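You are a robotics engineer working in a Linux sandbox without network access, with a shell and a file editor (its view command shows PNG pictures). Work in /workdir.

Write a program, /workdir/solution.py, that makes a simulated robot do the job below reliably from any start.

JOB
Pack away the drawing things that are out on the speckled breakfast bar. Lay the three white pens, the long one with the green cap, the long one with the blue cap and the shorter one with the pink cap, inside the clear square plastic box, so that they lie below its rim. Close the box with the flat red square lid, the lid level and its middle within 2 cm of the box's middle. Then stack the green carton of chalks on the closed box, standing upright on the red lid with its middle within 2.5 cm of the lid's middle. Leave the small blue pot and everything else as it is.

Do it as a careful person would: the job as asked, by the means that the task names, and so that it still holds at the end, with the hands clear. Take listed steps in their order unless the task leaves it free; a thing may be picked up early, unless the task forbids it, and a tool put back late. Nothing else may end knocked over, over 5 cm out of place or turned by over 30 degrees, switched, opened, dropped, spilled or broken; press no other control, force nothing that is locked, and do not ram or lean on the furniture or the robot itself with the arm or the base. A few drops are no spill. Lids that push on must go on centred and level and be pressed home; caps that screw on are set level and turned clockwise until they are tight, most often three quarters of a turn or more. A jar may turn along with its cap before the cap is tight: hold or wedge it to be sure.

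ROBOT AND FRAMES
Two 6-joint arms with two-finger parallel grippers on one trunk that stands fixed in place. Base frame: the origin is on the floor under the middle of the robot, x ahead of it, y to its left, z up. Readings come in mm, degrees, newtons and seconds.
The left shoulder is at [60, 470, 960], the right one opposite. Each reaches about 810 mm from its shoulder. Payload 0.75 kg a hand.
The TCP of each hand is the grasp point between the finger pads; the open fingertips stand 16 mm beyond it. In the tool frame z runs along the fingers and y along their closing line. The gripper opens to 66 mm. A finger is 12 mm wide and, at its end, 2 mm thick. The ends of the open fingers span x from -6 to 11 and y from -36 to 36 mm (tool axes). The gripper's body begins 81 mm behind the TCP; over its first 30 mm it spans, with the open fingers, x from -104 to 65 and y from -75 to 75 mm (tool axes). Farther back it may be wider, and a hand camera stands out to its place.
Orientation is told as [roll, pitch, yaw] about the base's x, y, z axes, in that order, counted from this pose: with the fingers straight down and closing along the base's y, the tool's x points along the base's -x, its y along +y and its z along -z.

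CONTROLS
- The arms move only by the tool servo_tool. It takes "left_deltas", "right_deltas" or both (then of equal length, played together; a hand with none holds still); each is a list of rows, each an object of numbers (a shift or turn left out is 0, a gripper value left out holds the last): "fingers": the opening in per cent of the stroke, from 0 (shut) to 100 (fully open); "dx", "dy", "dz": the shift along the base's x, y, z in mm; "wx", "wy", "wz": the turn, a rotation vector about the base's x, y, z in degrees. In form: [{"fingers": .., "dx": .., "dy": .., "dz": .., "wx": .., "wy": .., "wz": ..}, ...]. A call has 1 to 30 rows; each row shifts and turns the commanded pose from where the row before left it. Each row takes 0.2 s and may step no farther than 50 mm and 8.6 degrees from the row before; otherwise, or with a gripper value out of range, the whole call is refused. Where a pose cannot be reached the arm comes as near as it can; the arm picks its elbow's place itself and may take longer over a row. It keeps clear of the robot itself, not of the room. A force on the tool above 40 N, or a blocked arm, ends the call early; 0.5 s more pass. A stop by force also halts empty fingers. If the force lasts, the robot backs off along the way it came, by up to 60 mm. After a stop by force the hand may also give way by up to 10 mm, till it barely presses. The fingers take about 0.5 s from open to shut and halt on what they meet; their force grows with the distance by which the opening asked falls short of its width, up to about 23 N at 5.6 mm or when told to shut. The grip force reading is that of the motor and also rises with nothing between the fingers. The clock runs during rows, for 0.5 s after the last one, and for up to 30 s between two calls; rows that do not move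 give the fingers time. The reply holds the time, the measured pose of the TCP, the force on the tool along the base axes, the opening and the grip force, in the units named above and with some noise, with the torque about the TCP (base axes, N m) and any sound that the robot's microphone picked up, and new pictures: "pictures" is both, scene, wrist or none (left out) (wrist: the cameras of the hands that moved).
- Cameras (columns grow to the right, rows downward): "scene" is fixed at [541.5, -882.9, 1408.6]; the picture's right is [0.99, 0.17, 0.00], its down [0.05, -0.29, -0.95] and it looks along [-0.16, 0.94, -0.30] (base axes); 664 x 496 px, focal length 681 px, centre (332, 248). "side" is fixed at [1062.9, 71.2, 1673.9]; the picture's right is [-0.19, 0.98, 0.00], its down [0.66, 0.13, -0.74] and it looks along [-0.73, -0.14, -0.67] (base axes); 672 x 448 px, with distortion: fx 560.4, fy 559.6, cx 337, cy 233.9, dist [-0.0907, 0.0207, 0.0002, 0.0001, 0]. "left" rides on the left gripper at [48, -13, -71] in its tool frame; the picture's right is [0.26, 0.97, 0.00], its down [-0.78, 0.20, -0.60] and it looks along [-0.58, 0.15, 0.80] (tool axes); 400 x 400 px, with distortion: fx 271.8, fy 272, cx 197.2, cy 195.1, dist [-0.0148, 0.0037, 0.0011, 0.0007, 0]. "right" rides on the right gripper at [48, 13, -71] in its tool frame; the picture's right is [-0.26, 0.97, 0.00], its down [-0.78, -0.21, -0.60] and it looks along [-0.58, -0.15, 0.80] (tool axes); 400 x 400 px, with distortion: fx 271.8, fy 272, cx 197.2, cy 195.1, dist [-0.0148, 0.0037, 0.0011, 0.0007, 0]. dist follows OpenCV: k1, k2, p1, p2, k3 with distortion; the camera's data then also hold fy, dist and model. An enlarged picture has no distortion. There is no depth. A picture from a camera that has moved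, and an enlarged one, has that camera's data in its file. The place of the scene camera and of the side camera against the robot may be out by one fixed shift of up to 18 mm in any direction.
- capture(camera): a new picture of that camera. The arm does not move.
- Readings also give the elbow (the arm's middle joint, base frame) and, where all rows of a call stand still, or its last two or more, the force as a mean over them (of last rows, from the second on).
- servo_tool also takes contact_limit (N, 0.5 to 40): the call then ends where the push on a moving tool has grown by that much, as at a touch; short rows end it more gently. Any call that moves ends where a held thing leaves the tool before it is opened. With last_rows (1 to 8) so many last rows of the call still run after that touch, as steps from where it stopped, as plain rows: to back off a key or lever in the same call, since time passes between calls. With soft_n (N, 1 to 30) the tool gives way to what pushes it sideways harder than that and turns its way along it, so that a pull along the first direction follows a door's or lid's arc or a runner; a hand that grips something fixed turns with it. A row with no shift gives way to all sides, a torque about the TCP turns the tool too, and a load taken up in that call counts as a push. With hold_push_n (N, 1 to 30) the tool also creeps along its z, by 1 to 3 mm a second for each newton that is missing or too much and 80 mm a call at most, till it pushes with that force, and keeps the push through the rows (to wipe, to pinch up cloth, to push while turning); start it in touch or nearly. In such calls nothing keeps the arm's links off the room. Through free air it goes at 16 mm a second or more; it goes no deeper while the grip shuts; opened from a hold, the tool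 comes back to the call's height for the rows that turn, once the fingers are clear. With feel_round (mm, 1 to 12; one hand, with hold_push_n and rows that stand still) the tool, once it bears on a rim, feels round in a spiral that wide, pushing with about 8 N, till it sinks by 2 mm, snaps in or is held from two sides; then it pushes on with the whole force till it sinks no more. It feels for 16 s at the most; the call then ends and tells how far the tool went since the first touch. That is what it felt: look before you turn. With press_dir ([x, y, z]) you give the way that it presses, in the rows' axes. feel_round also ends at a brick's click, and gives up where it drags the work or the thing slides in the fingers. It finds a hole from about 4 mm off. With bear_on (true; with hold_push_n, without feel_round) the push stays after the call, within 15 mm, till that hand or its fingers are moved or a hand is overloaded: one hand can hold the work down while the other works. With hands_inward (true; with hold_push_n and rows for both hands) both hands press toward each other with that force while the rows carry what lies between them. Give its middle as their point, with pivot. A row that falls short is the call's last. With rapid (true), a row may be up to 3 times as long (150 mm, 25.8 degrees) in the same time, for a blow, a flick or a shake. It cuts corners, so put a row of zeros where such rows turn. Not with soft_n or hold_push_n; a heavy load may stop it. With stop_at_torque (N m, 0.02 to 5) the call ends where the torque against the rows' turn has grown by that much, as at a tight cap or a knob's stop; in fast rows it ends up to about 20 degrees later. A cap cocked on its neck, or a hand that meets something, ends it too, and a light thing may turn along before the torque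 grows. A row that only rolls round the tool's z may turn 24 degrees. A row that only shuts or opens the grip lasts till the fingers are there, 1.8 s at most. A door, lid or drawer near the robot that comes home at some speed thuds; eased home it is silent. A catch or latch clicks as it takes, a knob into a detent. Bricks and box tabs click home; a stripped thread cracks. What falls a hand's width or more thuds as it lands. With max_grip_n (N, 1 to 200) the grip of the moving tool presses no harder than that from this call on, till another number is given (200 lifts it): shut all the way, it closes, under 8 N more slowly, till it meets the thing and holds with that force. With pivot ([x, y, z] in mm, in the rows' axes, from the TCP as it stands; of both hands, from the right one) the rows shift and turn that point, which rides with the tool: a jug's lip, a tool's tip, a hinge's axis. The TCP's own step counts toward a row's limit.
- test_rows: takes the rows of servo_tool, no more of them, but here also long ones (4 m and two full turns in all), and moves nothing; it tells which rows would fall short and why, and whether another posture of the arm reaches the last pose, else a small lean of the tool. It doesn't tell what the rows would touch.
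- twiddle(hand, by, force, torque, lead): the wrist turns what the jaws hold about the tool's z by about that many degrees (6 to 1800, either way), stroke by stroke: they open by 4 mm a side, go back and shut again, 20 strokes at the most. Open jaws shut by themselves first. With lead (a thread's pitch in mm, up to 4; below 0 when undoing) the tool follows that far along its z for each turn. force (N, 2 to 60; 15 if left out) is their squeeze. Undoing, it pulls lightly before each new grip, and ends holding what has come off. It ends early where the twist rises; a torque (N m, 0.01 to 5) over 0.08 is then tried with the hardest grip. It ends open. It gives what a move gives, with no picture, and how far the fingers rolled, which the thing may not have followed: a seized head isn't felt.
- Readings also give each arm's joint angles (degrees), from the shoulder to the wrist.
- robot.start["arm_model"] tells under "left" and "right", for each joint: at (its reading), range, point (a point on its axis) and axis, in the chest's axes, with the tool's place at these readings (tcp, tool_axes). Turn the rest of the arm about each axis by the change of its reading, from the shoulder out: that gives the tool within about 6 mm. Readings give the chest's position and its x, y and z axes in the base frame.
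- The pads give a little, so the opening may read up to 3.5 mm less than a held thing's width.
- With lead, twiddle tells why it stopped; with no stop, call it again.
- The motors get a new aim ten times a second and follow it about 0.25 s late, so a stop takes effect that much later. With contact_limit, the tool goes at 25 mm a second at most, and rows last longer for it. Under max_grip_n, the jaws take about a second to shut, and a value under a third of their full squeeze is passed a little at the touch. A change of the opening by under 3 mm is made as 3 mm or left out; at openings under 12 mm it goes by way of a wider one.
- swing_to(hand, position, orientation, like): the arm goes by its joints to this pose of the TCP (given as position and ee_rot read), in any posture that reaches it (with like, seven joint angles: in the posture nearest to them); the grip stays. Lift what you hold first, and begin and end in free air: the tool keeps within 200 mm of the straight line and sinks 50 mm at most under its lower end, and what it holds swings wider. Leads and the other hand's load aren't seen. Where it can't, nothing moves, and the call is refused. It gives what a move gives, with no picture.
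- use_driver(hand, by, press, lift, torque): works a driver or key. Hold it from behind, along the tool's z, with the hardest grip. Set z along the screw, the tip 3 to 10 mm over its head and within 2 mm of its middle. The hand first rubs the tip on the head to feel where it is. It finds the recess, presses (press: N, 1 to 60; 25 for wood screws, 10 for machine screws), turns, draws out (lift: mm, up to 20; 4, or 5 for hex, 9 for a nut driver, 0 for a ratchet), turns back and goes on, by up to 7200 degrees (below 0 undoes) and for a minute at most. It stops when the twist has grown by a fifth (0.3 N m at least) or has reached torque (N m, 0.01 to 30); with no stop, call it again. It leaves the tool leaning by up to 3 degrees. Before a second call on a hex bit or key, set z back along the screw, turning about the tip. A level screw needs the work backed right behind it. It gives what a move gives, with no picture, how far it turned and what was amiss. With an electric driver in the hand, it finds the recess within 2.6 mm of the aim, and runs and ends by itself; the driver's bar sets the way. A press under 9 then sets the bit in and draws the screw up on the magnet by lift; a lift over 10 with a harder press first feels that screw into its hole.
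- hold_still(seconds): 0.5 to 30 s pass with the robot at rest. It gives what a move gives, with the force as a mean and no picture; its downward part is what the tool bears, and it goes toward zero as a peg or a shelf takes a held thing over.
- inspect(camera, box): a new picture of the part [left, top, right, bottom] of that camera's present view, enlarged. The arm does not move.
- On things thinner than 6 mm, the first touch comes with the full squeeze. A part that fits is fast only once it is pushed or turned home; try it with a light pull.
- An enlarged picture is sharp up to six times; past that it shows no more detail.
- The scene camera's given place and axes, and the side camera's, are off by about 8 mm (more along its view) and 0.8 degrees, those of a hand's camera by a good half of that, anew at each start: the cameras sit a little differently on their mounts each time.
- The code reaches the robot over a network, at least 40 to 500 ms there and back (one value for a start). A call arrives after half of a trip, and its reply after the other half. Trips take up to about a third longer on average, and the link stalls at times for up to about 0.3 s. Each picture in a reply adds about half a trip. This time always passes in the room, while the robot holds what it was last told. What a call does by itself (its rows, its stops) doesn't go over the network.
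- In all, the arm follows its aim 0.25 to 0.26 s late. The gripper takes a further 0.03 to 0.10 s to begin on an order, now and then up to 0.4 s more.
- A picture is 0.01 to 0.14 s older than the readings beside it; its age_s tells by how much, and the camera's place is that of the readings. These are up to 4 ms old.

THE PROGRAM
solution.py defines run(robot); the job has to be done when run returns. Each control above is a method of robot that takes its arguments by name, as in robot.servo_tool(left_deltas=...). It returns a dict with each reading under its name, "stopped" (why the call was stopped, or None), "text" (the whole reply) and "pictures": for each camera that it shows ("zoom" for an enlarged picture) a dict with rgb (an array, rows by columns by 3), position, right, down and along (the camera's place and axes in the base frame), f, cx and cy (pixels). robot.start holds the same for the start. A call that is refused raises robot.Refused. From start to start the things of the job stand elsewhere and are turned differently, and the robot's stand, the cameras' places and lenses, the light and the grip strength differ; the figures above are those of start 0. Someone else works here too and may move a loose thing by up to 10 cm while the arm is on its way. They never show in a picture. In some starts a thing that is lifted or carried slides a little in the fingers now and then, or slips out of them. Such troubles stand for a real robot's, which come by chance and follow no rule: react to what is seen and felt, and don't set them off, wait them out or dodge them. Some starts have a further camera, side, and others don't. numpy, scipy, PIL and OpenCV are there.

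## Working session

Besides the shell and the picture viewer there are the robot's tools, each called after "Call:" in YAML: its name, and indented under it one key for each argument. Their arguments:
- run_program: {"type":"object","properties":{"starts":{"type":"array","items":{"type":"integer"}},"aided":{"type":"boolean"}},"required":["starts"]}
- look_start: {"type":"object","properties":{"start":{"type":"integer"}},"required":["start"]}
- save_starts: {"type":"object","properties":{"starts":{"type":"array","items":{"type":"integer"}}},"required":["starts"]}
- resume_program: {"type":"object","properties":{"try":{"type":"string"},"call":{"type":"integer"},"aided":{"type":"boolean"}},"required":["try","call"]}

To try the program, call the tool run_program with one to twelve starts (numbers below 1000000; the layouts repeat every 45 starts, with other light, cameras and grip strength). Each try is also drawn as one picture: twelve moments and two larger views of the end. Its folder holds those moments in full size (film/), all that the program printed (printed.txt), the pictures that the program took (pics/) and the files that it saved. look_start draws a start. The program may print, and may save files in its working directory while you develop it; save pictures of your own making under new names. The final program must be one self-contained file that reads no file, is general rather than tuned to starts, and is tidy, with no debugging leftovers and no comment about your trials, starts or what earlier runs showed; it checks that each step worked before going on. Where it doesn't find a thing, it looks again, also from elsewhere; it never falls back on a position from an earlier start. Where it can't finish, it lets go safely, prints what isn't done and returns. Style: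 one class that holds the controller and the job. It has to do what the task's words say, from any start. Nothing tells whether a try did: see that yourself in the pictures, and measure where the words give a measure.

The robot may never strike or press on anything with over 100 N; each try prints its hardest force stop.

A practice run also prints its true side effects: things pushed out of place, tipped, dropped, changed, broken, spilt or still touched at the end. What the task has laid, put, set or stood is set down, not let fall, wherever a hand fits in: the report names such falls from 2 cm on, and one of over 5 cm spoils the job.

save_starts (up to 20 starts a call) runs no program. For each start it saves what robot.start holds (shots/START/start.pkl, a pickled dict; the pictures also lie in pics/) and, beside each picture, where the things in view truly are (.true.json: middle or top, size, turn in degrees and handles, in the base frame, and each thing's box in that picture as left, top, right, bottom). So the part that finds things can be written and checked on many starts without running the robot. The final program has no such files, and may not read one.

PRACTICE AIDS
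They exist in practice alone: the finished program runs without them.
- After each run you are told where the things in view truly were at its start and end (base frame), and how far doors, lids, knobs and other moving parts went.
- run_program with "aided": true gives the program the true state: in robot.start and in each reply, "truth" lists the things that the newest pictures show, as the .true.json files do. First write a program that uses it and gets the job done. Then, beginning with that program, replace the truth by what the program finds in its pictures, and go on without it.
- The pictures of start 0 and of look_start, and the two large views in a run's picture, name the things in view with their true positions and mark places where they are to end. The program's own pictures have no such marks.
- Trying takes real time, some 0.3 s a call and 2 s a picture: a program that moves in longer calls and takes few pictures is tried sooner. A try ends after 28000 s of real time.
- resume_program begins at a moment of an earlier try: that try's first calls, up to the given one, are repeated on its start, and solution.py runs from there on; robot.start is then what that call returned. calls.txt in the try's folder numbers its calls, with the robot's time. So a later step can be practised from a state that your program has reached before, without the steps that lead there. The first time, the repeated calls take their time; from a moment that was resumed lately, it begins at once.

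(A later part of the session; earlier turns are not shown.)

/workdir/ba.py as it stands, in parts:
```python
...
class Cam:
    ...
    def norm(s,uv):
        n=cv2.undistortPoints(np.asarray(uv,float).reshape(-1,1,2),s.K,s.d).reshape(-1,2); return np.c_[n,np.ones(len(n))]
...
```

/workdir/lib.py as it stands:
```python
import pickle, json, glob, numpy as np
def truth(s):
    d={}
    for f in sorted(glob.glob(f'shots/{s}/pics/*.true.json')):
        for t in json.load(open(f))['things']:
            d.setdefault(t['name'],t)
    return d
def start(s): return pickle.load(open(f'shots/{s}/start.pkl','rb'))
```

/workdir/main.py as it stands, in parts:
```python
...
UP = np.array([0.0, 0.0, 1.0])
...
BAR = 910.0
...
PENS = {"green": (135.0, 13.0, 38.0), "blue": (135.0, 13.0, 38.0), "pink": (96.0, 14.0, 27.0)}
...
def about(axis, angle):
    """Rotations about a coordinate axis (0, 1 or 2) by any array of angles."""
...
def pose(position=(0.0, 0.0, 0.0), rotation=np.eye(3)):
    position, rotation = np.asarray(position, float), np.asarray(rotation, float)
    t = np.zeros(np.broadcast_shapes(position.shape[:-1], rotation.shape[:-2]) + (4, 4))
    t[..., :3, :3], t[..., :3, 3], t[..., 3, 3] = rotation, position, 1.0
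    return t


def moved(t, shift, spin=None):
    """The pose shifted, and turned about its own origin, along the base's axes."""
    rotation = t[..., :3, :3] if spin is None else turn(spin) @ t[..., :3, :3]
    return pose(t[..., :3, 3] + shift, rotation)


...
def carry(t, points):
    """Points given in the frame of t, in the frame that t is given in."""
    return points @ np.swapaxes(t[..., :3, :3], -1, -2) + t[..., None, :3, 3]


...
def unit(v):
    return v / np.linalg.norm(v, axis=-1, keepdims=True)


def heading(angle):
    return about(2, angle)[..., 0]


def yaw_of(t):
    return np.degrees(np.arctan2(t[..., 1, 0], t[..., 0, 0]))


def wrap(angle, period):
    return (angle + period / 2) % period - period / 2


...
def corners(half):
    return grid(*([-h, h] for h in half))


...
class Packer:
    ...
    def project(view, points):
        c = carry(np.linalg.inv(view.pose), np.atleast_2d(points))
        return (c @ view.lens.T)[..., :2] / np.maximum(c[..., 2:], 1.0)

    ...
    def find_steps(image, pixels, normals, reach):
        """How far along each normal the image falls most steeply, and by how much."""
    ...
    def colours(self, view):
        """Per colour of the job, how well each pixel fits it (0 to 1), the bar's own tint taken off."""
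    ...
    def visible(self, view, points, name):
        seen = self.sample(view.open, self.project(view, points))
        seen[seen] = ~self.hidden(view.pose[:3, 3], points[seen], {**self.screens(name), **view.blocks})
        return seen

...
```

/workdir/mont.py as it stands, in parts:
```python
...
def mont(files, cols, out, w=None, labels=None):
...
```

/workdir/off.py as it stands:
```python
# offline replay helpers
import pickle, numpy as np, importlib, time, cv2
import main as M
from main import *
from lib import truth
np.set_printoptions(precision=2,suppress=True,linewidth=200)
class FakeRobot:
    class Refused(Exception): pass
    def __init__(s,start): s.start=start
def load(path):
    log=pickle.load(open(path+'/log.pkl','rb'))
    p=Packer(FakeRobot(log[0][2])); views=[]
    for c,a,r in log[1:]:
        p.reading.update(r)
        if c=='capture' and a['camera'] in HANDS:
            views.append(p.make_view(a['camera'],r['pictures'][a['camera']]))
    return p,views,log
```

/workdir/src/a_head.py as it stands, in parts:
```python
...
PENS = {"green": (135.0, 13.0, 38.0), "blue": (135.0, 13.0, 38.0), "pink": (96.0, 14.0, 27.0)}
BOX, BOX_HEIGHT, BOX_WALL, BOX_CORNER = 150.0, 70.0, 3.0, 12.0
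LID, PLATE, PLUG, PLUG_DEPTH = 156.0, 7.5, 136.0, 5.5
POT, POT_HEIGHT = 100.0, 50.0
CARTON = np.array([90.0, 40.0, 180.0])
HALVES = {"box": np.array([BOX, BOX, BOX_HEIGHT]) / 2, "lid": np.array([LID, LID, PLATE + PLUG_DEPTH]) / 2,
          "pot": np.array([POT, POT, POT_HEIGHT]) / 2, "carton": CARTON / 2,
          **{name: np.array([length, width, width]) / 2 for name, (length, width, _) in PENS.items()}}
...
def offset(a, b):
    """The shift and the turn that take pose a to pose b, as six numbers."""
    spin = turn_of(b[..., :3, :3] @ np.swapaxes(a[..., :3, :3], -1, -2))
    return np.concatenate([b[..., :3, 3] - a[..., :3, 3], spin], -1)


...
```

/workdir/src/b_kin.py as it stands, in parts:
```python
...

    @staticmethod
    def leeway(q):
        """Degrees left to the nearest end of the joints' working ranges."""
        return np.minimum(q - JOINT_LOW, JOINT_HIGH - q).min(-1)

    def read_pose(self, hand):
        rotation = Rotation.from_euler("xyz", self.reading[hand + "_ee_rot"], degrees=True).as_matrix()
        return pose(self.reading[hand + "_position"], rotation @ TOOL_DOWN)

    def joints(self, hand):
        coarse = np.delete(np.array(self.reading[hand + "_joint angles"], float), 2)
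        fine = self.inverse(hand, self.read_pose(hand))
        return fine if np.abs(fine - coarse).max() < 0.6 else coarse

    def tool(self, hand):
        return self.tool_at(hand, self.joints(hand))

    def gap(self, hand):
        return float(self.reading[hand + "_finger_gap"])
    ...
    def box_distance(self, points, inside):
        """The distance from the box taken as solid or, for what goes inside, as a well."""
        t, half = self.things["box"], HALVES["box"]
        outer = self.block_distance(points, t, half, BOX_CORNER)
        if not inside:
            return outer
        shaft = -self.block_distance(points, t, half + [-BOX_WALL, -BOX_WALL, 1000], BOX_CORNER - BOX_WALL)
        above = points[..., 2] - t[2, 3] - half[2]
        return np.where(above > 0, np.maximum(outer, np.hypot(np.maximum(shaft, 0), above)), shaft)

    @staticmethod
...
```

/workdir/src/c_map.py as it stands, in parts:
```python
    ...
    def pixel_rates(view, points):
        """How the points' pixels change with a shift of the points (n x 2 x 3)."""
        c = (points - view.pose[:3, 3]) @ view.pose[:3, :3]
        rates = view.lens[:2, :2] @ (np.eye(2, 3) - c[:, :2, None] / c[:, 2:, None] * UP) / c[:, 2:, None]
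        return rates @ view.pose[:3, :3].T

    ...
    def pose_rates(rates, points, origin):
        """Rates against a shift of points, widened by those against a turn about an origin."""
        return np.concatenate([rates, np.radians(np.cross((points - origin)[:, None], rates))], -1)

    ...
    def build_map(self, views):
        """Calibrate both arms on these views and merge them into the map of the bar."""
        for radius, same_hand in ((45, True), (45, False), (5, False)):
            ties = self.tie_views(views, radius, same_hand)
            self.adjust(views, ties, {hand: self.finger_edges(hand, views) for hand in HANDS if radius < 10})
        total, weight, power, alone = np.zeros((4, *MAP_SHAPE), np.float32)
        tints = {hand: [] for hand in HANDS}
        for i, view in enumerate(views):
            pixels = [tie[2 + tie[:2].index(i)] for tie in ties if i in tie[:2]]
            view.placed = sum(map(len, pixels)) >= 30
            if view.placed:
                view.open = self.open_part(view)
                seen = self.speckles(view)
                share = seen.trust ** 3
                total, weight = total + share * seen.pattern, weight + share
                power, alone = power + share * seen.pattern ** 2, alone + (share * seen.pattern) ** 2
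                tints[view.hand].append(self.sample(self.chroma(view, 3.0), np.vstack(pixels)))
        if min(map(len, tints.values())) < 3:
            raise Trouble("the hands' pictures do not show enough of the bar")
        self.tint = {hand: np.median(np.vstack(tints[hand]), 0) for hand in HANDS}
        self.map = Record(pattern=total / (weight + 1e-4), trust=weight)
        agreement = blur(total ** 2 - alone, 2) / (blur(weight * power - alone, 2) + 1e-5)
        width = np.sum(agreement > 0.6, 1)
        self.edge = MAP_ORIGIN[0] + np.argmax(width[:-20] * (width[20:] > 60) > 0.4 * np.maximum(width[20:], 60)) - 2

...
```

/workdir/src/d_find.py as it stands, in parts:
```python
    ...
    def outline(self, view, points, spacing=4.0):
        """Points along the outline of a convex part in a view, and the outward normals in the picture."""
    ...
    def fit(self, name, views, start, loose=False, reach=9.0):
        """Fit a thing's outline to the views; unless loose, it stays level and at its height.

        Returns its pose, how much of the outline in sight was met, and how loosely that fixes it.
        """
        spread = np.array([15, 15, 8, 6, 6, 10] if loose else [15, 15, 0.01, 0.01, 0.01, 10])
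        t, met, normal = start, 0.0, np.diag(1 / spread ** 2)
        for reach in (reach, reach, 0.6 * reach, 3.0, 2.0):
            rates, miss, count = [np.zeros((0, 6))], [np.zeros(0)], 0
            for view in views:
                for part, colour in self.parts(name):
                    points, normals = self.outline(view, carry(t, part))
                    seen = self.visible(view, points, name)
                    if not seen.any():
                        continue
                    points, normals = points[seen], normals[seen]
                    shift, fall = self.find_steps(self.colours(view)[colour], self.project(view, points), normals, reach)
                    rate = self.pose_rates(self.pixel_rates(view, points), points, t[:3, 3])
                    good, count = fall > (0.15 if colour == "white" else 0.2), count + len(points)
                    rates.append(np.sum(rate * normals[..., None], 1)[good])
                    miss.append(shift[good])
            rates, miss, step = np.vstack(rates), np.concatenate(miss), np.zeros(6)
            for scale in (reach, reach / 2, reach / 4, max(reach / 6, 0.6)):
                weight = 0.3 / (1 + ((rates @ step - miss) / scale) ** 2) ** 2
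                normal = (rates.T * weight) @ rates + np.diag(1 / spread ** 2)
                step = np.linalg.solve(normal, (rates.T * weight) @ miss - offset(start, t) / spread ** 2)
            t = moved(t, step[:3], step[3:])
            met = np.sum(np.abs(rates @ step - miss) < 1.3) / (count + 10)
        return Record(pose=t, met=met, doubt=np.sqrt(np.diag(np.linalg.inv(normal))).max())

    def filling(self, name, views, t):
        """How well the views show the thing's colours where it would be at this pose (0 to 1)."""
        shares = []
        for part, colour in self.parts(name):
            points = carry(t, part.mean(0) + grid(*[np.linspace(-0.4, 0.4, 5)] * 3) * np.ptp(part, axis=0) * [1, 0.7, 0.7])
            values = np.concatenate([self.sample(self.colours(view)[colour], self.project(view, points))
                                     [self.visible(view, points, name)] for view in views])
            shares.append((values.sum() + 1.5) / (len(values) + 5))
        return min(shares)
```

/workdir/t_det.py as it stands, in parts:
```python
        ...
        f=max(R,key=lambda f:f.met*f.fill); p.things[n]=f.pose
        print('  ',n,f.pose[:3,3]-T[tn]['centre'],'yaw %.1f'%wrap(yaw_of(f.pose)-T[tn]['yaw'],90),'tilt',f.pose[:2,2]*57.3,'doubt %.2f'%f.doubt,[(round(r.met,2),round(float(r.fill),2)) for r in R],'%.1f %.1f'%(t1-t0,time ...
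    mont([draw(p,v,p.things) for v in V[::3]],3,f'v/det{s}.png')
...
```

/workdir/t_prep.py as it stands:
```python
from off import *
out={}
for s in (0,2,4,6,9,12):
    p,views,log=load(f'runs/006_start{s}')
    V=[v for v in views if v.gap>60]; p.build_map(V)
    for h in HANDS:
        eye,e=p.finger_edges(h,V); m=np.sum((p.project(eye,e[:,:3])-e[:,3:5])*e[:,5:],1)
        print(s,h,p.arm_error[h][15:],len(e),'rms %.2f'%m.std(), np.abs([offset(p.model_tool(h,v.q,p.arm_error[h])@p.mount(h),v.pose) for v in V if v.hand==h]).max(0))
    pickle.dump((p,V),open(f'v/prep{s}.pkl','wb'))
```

View /workdir/v/f.png

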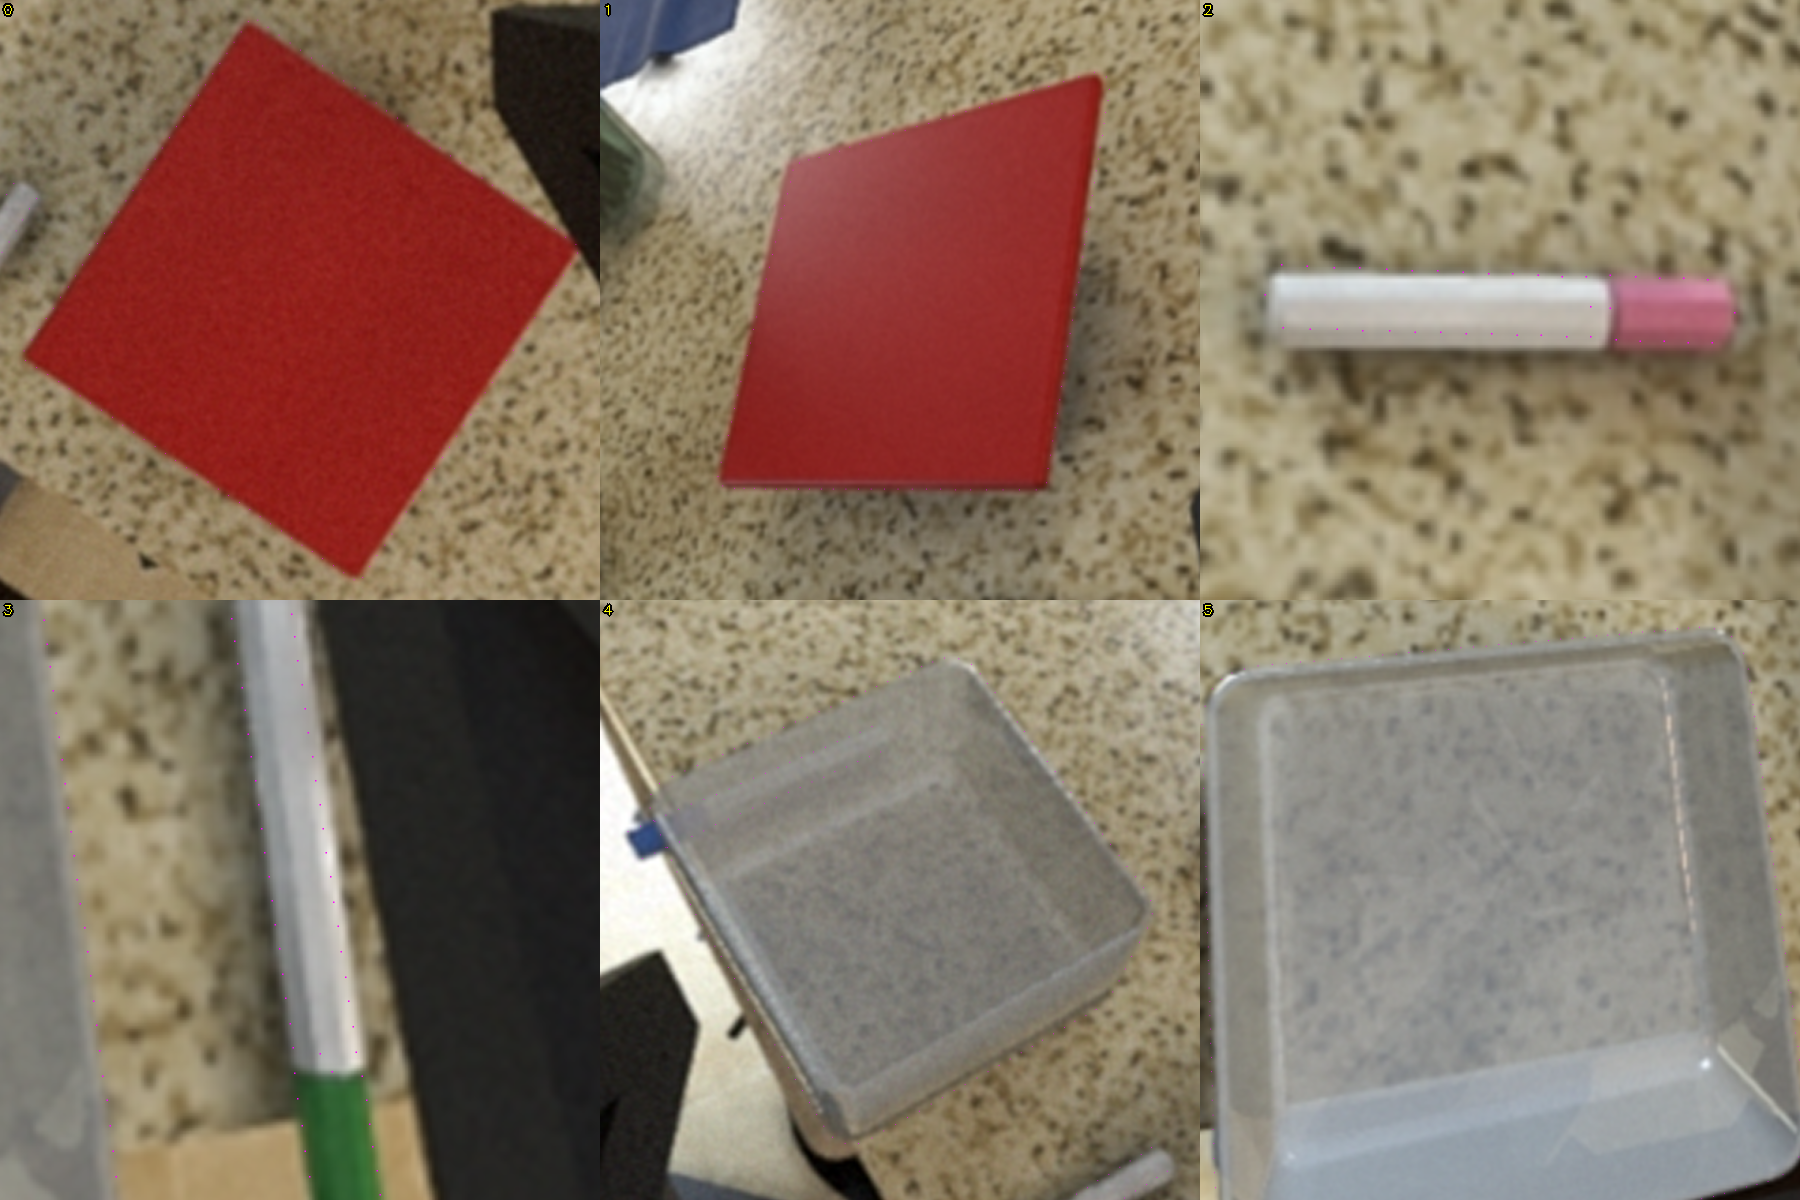

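```bash
cd /workdir; cat > t_shape.py <<'EOF'
from off import *
from scipy.optimize import least_squares
import main
def shape(name,x):
    if name=='lid': return [(corners([x[0],x[0],x[1]/2])+(6.5-x[1]/2)*UP,'red')]
    if name=='box':
        arc=x[2]*heading(np.linspace(0,90,4))+np.array([x[0]-x[2],x[0]-x[2],0]); ring=(corners([1,1,0])[::2,None]*arc).reshape(-1,3)
        return [(np.vstack([ring+(x[1]-35)*UP,ring*x[3]/x[0]-35*UP]),'white')]
    if name=='carton': return [(corners([x[0],x[1],x[2]/2])+(x[2]/2-90)*UP,'print')]
    ring=heading(np.arange(0,360,30))[:,[2,0,1]]; L=x[0]/2; j=x[1]-L
    return [(np.vstack([ring*r/2+[e,0,0] for e in ends]),c) for ends,r,c in(((-L,j),x[2],name),((j,L),x[3],'white'))]
X0={'lid':[78,6],'box':[75,70,12,75],'carton':[45,20,180],'green':[135,38,14,14],'blue':[135,38,14,14],'pink':[96,27,15,15]}
for name in X0:
  for s in (0,2,4,6,9,12):
    p,V=pickle.load(open(f'v/det{s}.pkl','rb')); t=p.things[name]; t=pose(t[:3,3],about(2,yaw_of(t))); x=np.array(X0[name],float); sw=np.zeros(2)
    for reach in (4,3,2,2):
        obs=[]
        for v in V:
            for k,(part,col) in enumerate(shape(name,x)):
                P=carry(t,part); px=p.project(v,P); ring=cv2.convexHull(np.float32(px),returnPoints=False)[:,0]
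                for a,b in zip(ring,np.roll(ring,-1)):
                    n=int(np.linalg.norm(px[b]-px[a])/4)
                    if not n: continue
                    u=(np.arange(n)[:,None]+.5)/n; Q=P[a]+u*(P[b]-P[a]); N=np.tile(unit(px[b]-px[a])[::-1]*[1,-1],(n,1)); uv=p.project(v,Q)
                    sh,f=p.find_steps(p.colours(v)[col],uv,N,reach); ok=p.visible(v,Q,name)&(f>.17)
                    if ok.any(): obs.append((v,k,a,b,u[ok],N[ok],(uv+sh[:,None]*N)[ok]))
        def res(y):
            tt=moved(t,y[:3],[0,0,y[3]]); S=shape(name,y[6:]); S=[carry(tt,q) for q,_ in S]
            r=[((p.project(v,S[k][a]+u*(S[k][b]-S[k][a]))-tg)*N).sum(1)+y[4+k] for v,k,a,b,u,N,tg in obs]
            return np.r_[np.concatenate(r)/.6,y[2]*(.01 if name=='lid' or name in PENS else 50),y[4:6]*.3,(y[6:]-X0[name])*.1]
        y=least_squares(res,np.r_[0,0,0,0,sw,x],loss='cauchy',max_nfev=15).x; t=moved(t,y[:3],[0,0,y[3]]); sw=y[4:6]; x=y[6:]
    print(name,s,'z %.1f'%(t[2,3]-BAR),'yaw %.1f'%wrap(yaw_of(t),90),'swell',sw,'shape',x)
EOF
timeout 560 python3 t_shape.py
```

```text
lid 0 z 54.1 yaw 0.1 swell [-0.09 -0.  ] shape [77.13  4.12]
lid 2 z 55.1 yaw -0.1 swell [-0.47 -0.  ] shape [77.32  5.59]
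lid 4 z 54.5 yaw -0.3 swell [-0.55 -0.  ] shape [77.38  5.09]
lid 6 z 54.8 yaw 0.3 swell [-0.48 -0.  ] shape [77.72  5.06]
lid 9 z 54.4 yaw -0.5 swell [-0.26 -0.  ] shape [77.58  4.87]
lid 12 z 55.6 yaw 0.6 swell [-0.76  0.  ] shape [78.    7.24]
box 0 z 35.0 yaw 8.4 swell [0.62 0.  ] shape [74.71 69.12 11.17 70.54]
box 2 z 35.0 yaw 1.5 swell [0.37 0.  ] shape [74.96 68.67 11.38 71.31]
box 4 z 35.0 yaw -7.2 swell [ 1.59 -0.  ] shape [74.53 68.14 11.04 71.56]
box 6 z 35.0 yaw -8.6 swell [0.4 0. ] shape [75.27 68.77 11.9  73.58]
box 9 z 35.0 yaw -36.1 swell [0.19 0.  ] shape [75.02 69.03 11.1  72.58]
box 12 z 35.0 yaw 0.9 swell [0.64 0.  ] shape [75.07 68.78 11.6  70.89]
carton 0 z 90.0 yaw -0.1 swell [-0.14 -0.  ] shape [ 43.49  19.69 177.97]
carton 2 z 90.0 yaw 0.1 swell [-0.07 -0.  ] shape [ 43.62  19.62 180.01]
carton 4 z 90.0 yaw -0.1 swell [0.11 0.  ] shape [ 43.55  19.3  178.87]
carton 6 z 90.0 yaw 0.5 swell [0.02 0.  ] shape [ 43.94  19.59 178.58]
carton 9 z 90.0 yaw 0.0 swell [0.06 0.  ] shape [ 43.73  19.61 181.57]
carton 12 z 90.0 yaw 0.9 swell [ 0.38 -0.  ] shape [ 43.95  19.25 179.61]
green 0 z 5.7 yaw 1.7 swell [-0.   -0.41] shape [134.91  38.09  14.    16.33]
green 2 z 6.6 yaw 0.1 swell [0.13 0.72] shape [135.13  37.43  13.42  13.62]
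green 4 z 6.5 yaw 0.1 swell [-0.15  0.56] shape [134.64  38.31  12.54  14.41]Traceback (most recent call last):
  File "/workdir/t_shape.py", line 31, in <module>
    y=least_squares(res,np.r_[0,0,0,0,sw,x],loss='cauchy',max_nfev=15).x; t=moved(t,y[:3],[0,0,y[3]]); sw=y[4:6]; x=y[6:]
      ~~~~~~~~~~~~~^^^^^^^^^^^^^^^^^^^^^^^^^^^^^^^^^^^^^^^^^^^^^^^^^^^
    return func(*args, **kwargs)
    vector_fun = VectorFunction(
        fun_wrapped,
    ...<6 lines>...
        workers=workers
    )
    self._update_fun()
    ~~~~~~~~~~~~~~~~^^
    self.f = self.fun_wrapped(xp_copy(self.x))
             ~~~~~~~~~~~~~~~~^^^^^^^^^^^^^^^^^
    return np.atleast_1d(self.fun(x))
                         ~~~~~~~~^^^
    return self.f(x, *self.args, **self.kwargs)
           ~~~~~~^^^^^^^^^^^^^^^^^^^^^^^^^^^^^^
  File "/workdir/t_shape.py", line 30, in res
    return np.r_[np.concatenate(r)/.6,y[2]*(.01 if name=='lid' or name in PENS else 50),y[4:6]*.3,(y[6:]-X0[name])*.1]
                 ~~~~~~~~~~~~~~^^^
ValueError: need at least one array to concatenate
```

```bash
cd /workdir; python3 - <<'EOF'
c=open('src/d_find.py').read()
i=c.index("    @staticmethod\n    def parts"); j=c.index("    @staticmethod\n    def layers")
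c=c[:i]+'''    @staticmethod
    def parts(name):
        """The convex parts of a thing: their corners in its own frame, and their colour."""
        half = HALVES[name]
        if name in PENS:
            ring, joint = heading(np.arange(0, 360, 30))[:, [2, 0, 1]] * half[1], PENS[name][2] - half[0]
            return [(np.vstack([ring + [x, 0, 0] for x in ends]), colour)
                    for ends, colour in (((-half[0], joint), name), ((joint, half[0]), "white"))]
        if name == "box":
            arc = BOX_CORNER * heading(np.linspace(0, 90, 4)) + half - [BOX_CORNER, BOX_CORNER, 0.5]
            points = (corners([1, 1, 1])[:, None] * arc).reshape(-1, 3)
            return [(points - BOX_TAPER * np.sign(points) * [1, 1, 0] * (points[:, 2:] < 0), "white")]
        if name == "lid":
            plate = [corners([LID / 2 - inset, LID / 2 - inset, rise]) for inset, rise in ((0.6, 2.2), (2.6, PLATE / 2))]
            return [(np.vstack(plate) + (PLUG_DEPTH / 2 - 0.3) * UP, "red")]
        return [(corners(half), "print")]

'''+c[j:]
i=c.index("        spread = np.array([15, 15, 8"); j=c.index("    def filling")
c=c[:i]+'''        spread = np.array([15, 15, 8, 6, 6, 10] if loose else [15, 15, 0.01, 0.01, 0.01, 10])
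        parts, t = self.parts(name), start
        swell = np.array([SWELL.get(colour, (0.0, 0.4)) for _, colour in parts])
        spread = np.r_[spread, swell[:, 1]]
        for reach in (reach, reach, 0.6 * reach, 3.0, 2.5):
            rates, miss, count = [np.zeros((0, len(spread)))], [np.zeros(0)], 0
            for view in views:
                for k, (part, colour) in enumerate(parts):
                    points, normals = self.outline(view, carry(t, part))
                    seen = self.visible(view, points, name)
                    if not seen.any():
                        continue
                    points, normals = points[seen], normals[seen]
                    pixels = self.project(view, points) + swell[k, 0] * normals
                    shift, fall = self.find_steps(self.colours(view)[colour], pixels, normals, reach)
                    rate = self.pose_rates(self.pixel_rates(view, points), points, t[:3, 3])
                    rate = np.c_[np.sum(rate * normals[..., None], 1), np.eye(len(parts))[[k] * len(points)]]
                    good, count = fall > (0.15 if colour == "white" else 0.2), count + len(points)
                    rates.append(rate[good])
                    miss.append(shift[good])
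            rates, miss, step = np.vstack(rates), np.concatenate(miss), np.zeros(len(spread))
            gone = np.r_[offset(start, t), np.zeros(len(parts))]
            for scale in (2 * reach, reach, reach / 2, max(reach / 3, 1.2)):
                weight = 0.4 / (1 + ((rates @ step - miss) / scale) ** 2) ** 2
                normal = (rates.T * weight) @ rates + np.diag(1 / spread ** 2)
                step = np.linalg.solve(normal, (rates.T * weight) @ miss - gone / spread ** 2)
            t = moved(t, step[:3], step[3:6])
        met = np.sum(np.abs(rates @ step - miss) < 1.3) / (count + 10)
        return Record(pose=t, met=met, doubt=np.sqrt(np.diag(np.linalg.inv(normal))[:6]))

'''+c[j:]
open('src/d_find.py','w').write(c)
a=open('src/a_head.py').read()
a=a.replace('BOX, BOX_HEIGHT, BOX_WALL, BOX_CORNER = 150.0, 70.0, 3.0, 12.0','BOX, BOX_HEIGHT, BOX_WALL, BOX_CORNER, BOX_TAPER = 150.0, 70.0, 3.0, 11.5, 3.5')
a=a.replace('CARTON = np.array([90.0, 40.0, 180.0])','CARTON = np.array([88.0, 39.0, 180.0])\nSWELL = {"red": (-0.4, 0.2), "white": (0.6, 0.6)}')
open('src/a_head.py','w').write(a)
b=open('src/b_kin.py').read()
b=b.replace('''        above = points[..., 2] - t[2, 3] - half[2]
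''','''        above = points[..., 2] - t[2, 3] - half[2]
        shaft += BOX_TAPER * np.minimum(above, 0) / BOX_HEIGHT
''')
open('src/b_kin.py','w').write(b)
c=open('src/c_map.py').read()
c=c.replace("        width = np.sum(agreement","        self.dbg=agreement\n        width = np.sum(agreement")
open('src/c_map.py','w').write(c)
EOF
sed -i 's/f.doubt,/f.doubt.max(),/' t_det.py; ./build.sh; python3 t_prep.py >/dev/null;  python3 t_det.py 0 2 4 6 9 12 | sed 's/np.float64//g' | cut -c1-120; python3 - <<'EOF'
from off import *
from mont import mont
ims=[]
for s in (0,4,12,9):
    p,V=pickle.load(open(f'v/prep{s}.pkl','rb')); ims.append(cv2.cvtColor(np.uint8(np.clip(p.dbg*255,0,255))[::-1,::-1].copy(),cv2.COLOR_GRAY2BGR))
mont(ims,2,'v/f.png',700)
EOF
```

```text
0 edge -213.0
   lid [ 3.18 -1.84  0.04] yaw 0.1 tilt [-0.09 -0.08] doubt 0.24 [((0.99), 1.0), ((0.99), 1.0), ((0.99), 1.0)] 0.3 0.2
   carton [ 2.53 -1.87 -0.  ] yaw -0.1 tilt [ 0. -0.] doubt 0.23 [((0.87), 0.96), ((0.87), 0.96), ((0.18), 0.9)] 0.7 0.1
   box [ 3.25 -1.94  0.  ] yaw 0.4 tilt [ 0. -0.] doubt 0.10 [((0.85), 0.99), ((0.15), 0.98), ((0.85), 0.99)] 0.5 0.2
   green [ 2.69 -2.42  0.5 ] yaw 0.2 tilt [-0. -0.] doubt 15.00 [((0.96), 0.99), ((0.31), 0.32), ((0.63), 0.36)] 2.1 0.3
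   blue [ 2.68 -2.27  0.5 ] yaw 0.4 tilt [-0.  0.] doubt 15.00 [((0.94), 0.97), ((0.16), 0.74), ((0.36), 0.51)] 2.1 0.2
   pink [ 2.9 -0.5  0. ] yaw -0.3 tilt [ 0. -0.] doubt 15.00 [((0.97), 0.95), ((0.33), 0.14), ((0.13), 0.13)] 1.9 0.2
2 edge -171.0
   lid [-0.67  2.32  0.34] yaw -0.2 tilt [-0.04  0.27] doubt 0.21 [((0.99), 0.98), ((0.99), 0.98), ((0.99), 0.98)] 0.3 0
   carton [-0.42  1.2   0.  ] yaw -0.2 tilt [0. 0.] doubt 0.48 [((0.96), 0.9), ((0.96), 0.91), ((0.96), 0.91)] 0.7 0.1
   box [ 0.36  2.36 -0.  ] yaw -0.5 tilt [ 0. -0.] doubt 0.09 [((0.8), 0.98), ((0.12), 0.97), ((0.36), 0.96)] 0.5 0.2
   green [0.19 2.35 0.5 ] yaw 0.1 tilt [-0. -0.] doubt 15.00 [((0.97), 0.98), ((0.7), 0.39), ((0.66), 0.29)] 2.1 0.3
   blue [0.42 2.39 0.5 ] yaw 0.2 tilt [ 0. -0.] doubt 1.38 [((0.89), 0.92), ((0.11), 0.41), ((0.61), 0.36)] 2.1 0.2
   pink [0.05 1.99 0.  ] yaw -0.2 tilt [-0. -0.] doubt 15.00 [((0.95), 0.96), ((0.36), 0.19), ((0.12), 0.2)] 1.9 0.3
4 edge -229.0
   lid [-3.95  1.04  0.06] yaw -0.3 tilt [-0.06  0.16] doubt 0.24 [((0.99), 1.0), ((0.99), 1.0), ((0.37), 1.0)] 0.3 0.2
   carton [-3.54  0.04 -0.  ] yaw -0.1 tilt [0. 0.] doubt 0.21 [((0.88), 0.97), ((0.88), 0.97), ((0.88), 0.97)] 0.7 0.2
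   box [-2.85  0.92 -0.  ] yaw -0.2 tilt [0. 0.] doubt 0.08 [((0.92), 0.99), ((0.11), 0.96), ((0.4), 0.99)] 0.5 0.3
   green [-2.64  1.27  0.5 ] yaw 0.1 tilt [-0. -0.] doubt 1.29 [((0.98), 0.96), ((0.76), 0.46), ((0.65), 0.23)] 2.1 0.3
   blue [-2.31  1.54  0.5 ] yaw 0.3 tilt [ 0. -0.] doubt 15.00 [((0.92), 0.94), ((0.11), 0.43), ((0.13), 0.41)] 2.2 0.3
   pink [-2.59 -0.49  0.  ] yaw -0.6 tilt [-0.  0.] doubt 15.00 [((0.92), 0.96), ((0.31), 0.15), ((0.15), 0.22)] 1.9 0.3
6 edge -180.0
   lid [2.9  0.53 0.29] yaw 0.3 tilt [-0.06  0.14] doubt 0.24 [((0.99), 0.99), ((0.99), 0.99), ((0.99), 0.99)] 0.3 0.2
   carton [ 1.45  1.78 -0.  ] yaw 0.5 tilt [ 0. -0.] doubt 0.25 [((0.93), 0.98), ((0.93), 0.98), ((0.93), 0.98)] 0.7 0.2
   box [ 1.46  0.22 -0.  ] yaw 0.4 tilt [ 0. -0.] doubt 0.09 [((0.78), 0.99), ((0.36), 0.94), ((0.33), 0.95)] 0.5 0.3
   green [2.68 0.01 0.5 ] yaw 0.6 tilt [-0.  0.] doubt 15.00 [((0.97), 0.98), ((0.67), 0.45), ((0.66), 0.29)] 2.1 0.3
   blue [1.45 0.1  0.5 ] yaw 0.6 tilt [ 0. -0.] doubt 1.03 [((0.88), 0.97), ((0.32), 0.44), ((0.16), 0.39)] 2.2 0.2
   pink [ 2.02 -0.51  0.  ] yaw 0.2 tilt [-0. -0.] doubt 15.00 [((0.96), 0.97), ((0.37), 0.1), ((0.0), 0.12)] 1.9 0.3
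9 edge -165.0
   lid [-7.61  0.06  0.16] yaw -0.5 tilt [0.17 0.19] doubt 0.24 [((0.98), 0.99), ((0.98), 0.99), ((0.98), 0.99)] 0.3 0.2
   carton [-6.58 -2.17 -0.  ] yaw -0.2 tilt [ 0. -0.] doubt 0.35 [((0.94), 0.97), ((0.94), 0.97), ((0.94), 0.97)] 0.7 0.
   box [-5.85  0.03 -0.  ] yaw -0.2 tilt [0. 0.] doubt 0.08 [((0.77), 0.87), ((0.34), 0.83), ((0.11), 0.85)] 0.5 0.3
   green [-7.31  0.62  0.5 ] yaw -0.2 tilt [-0.  0.] doubt 15.00 [((0.97), 0.93), ((0.67), 0.35), ((0.65), 0.32)] 1.9 0.
   blue [-5.07  0.51  0.5 ] yaw -0.2 tilt [ 0. -0.] doubt 1.10 [((0.89), 0.95), ((0.29), 0.42), ((0.21), 0.41)] 2.0 0.2
   pink [-5.78 -0.51  0.  ] yaw -0.2 tilt [-0.  0.] doubt 15.00 [((0.94), 0.89), ((0.37), 0.18), ((0.03), 0.11)] 1.8 0.3
12 edge -152.0
   lid [8.85 6.98 0.77] yaw 0.6 tilt [-0.34  0.76] doubt 0.41 [((0.75), 0.93), ((0.4), 0.83), ((0.75), 0.93)] 0.3 0.2
   carton [ 8.23  7.76 -0.  ] yaw 0.9 tilt [ 0. -0.] doubt 0.17 [((0.75), 0.96), ((0.12), 0.87), ((0.19), 0.89)] 0.7 0.2
   box [ 6.79  7.16 -0.  ] yaw 0.9 tilt [0. 0.] doubt 0.10 [((0.71), 0.86), ((0.27), 0.89), ((0.07), 0.88)] 0.5 0.3
   green [7.71 5.8  0.5 ] yaw 0.9 tilt [-0.  0.] doubt 15.00 [((0.94), 0.85), ((0.52), 0.43), ((0.66), 0.42)] 2.0 0.2
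   blue [5.19 6.82 0.5 ] yaw 0.8 tilt [ 0. -0.] doubt 15.00 [((0.93), 0.88), ((0.61), 0.22), ((0.76), 0.39)] 2.0 0.2
   pink [ 7.62  6.98 -0.  ] yaw 0.7 tilt [ 0. -0.] doubt 15.00 [((0.85), 0.76), ((0.34), 0.06), ((0.57), 0.0)] 1.8 0.2
```

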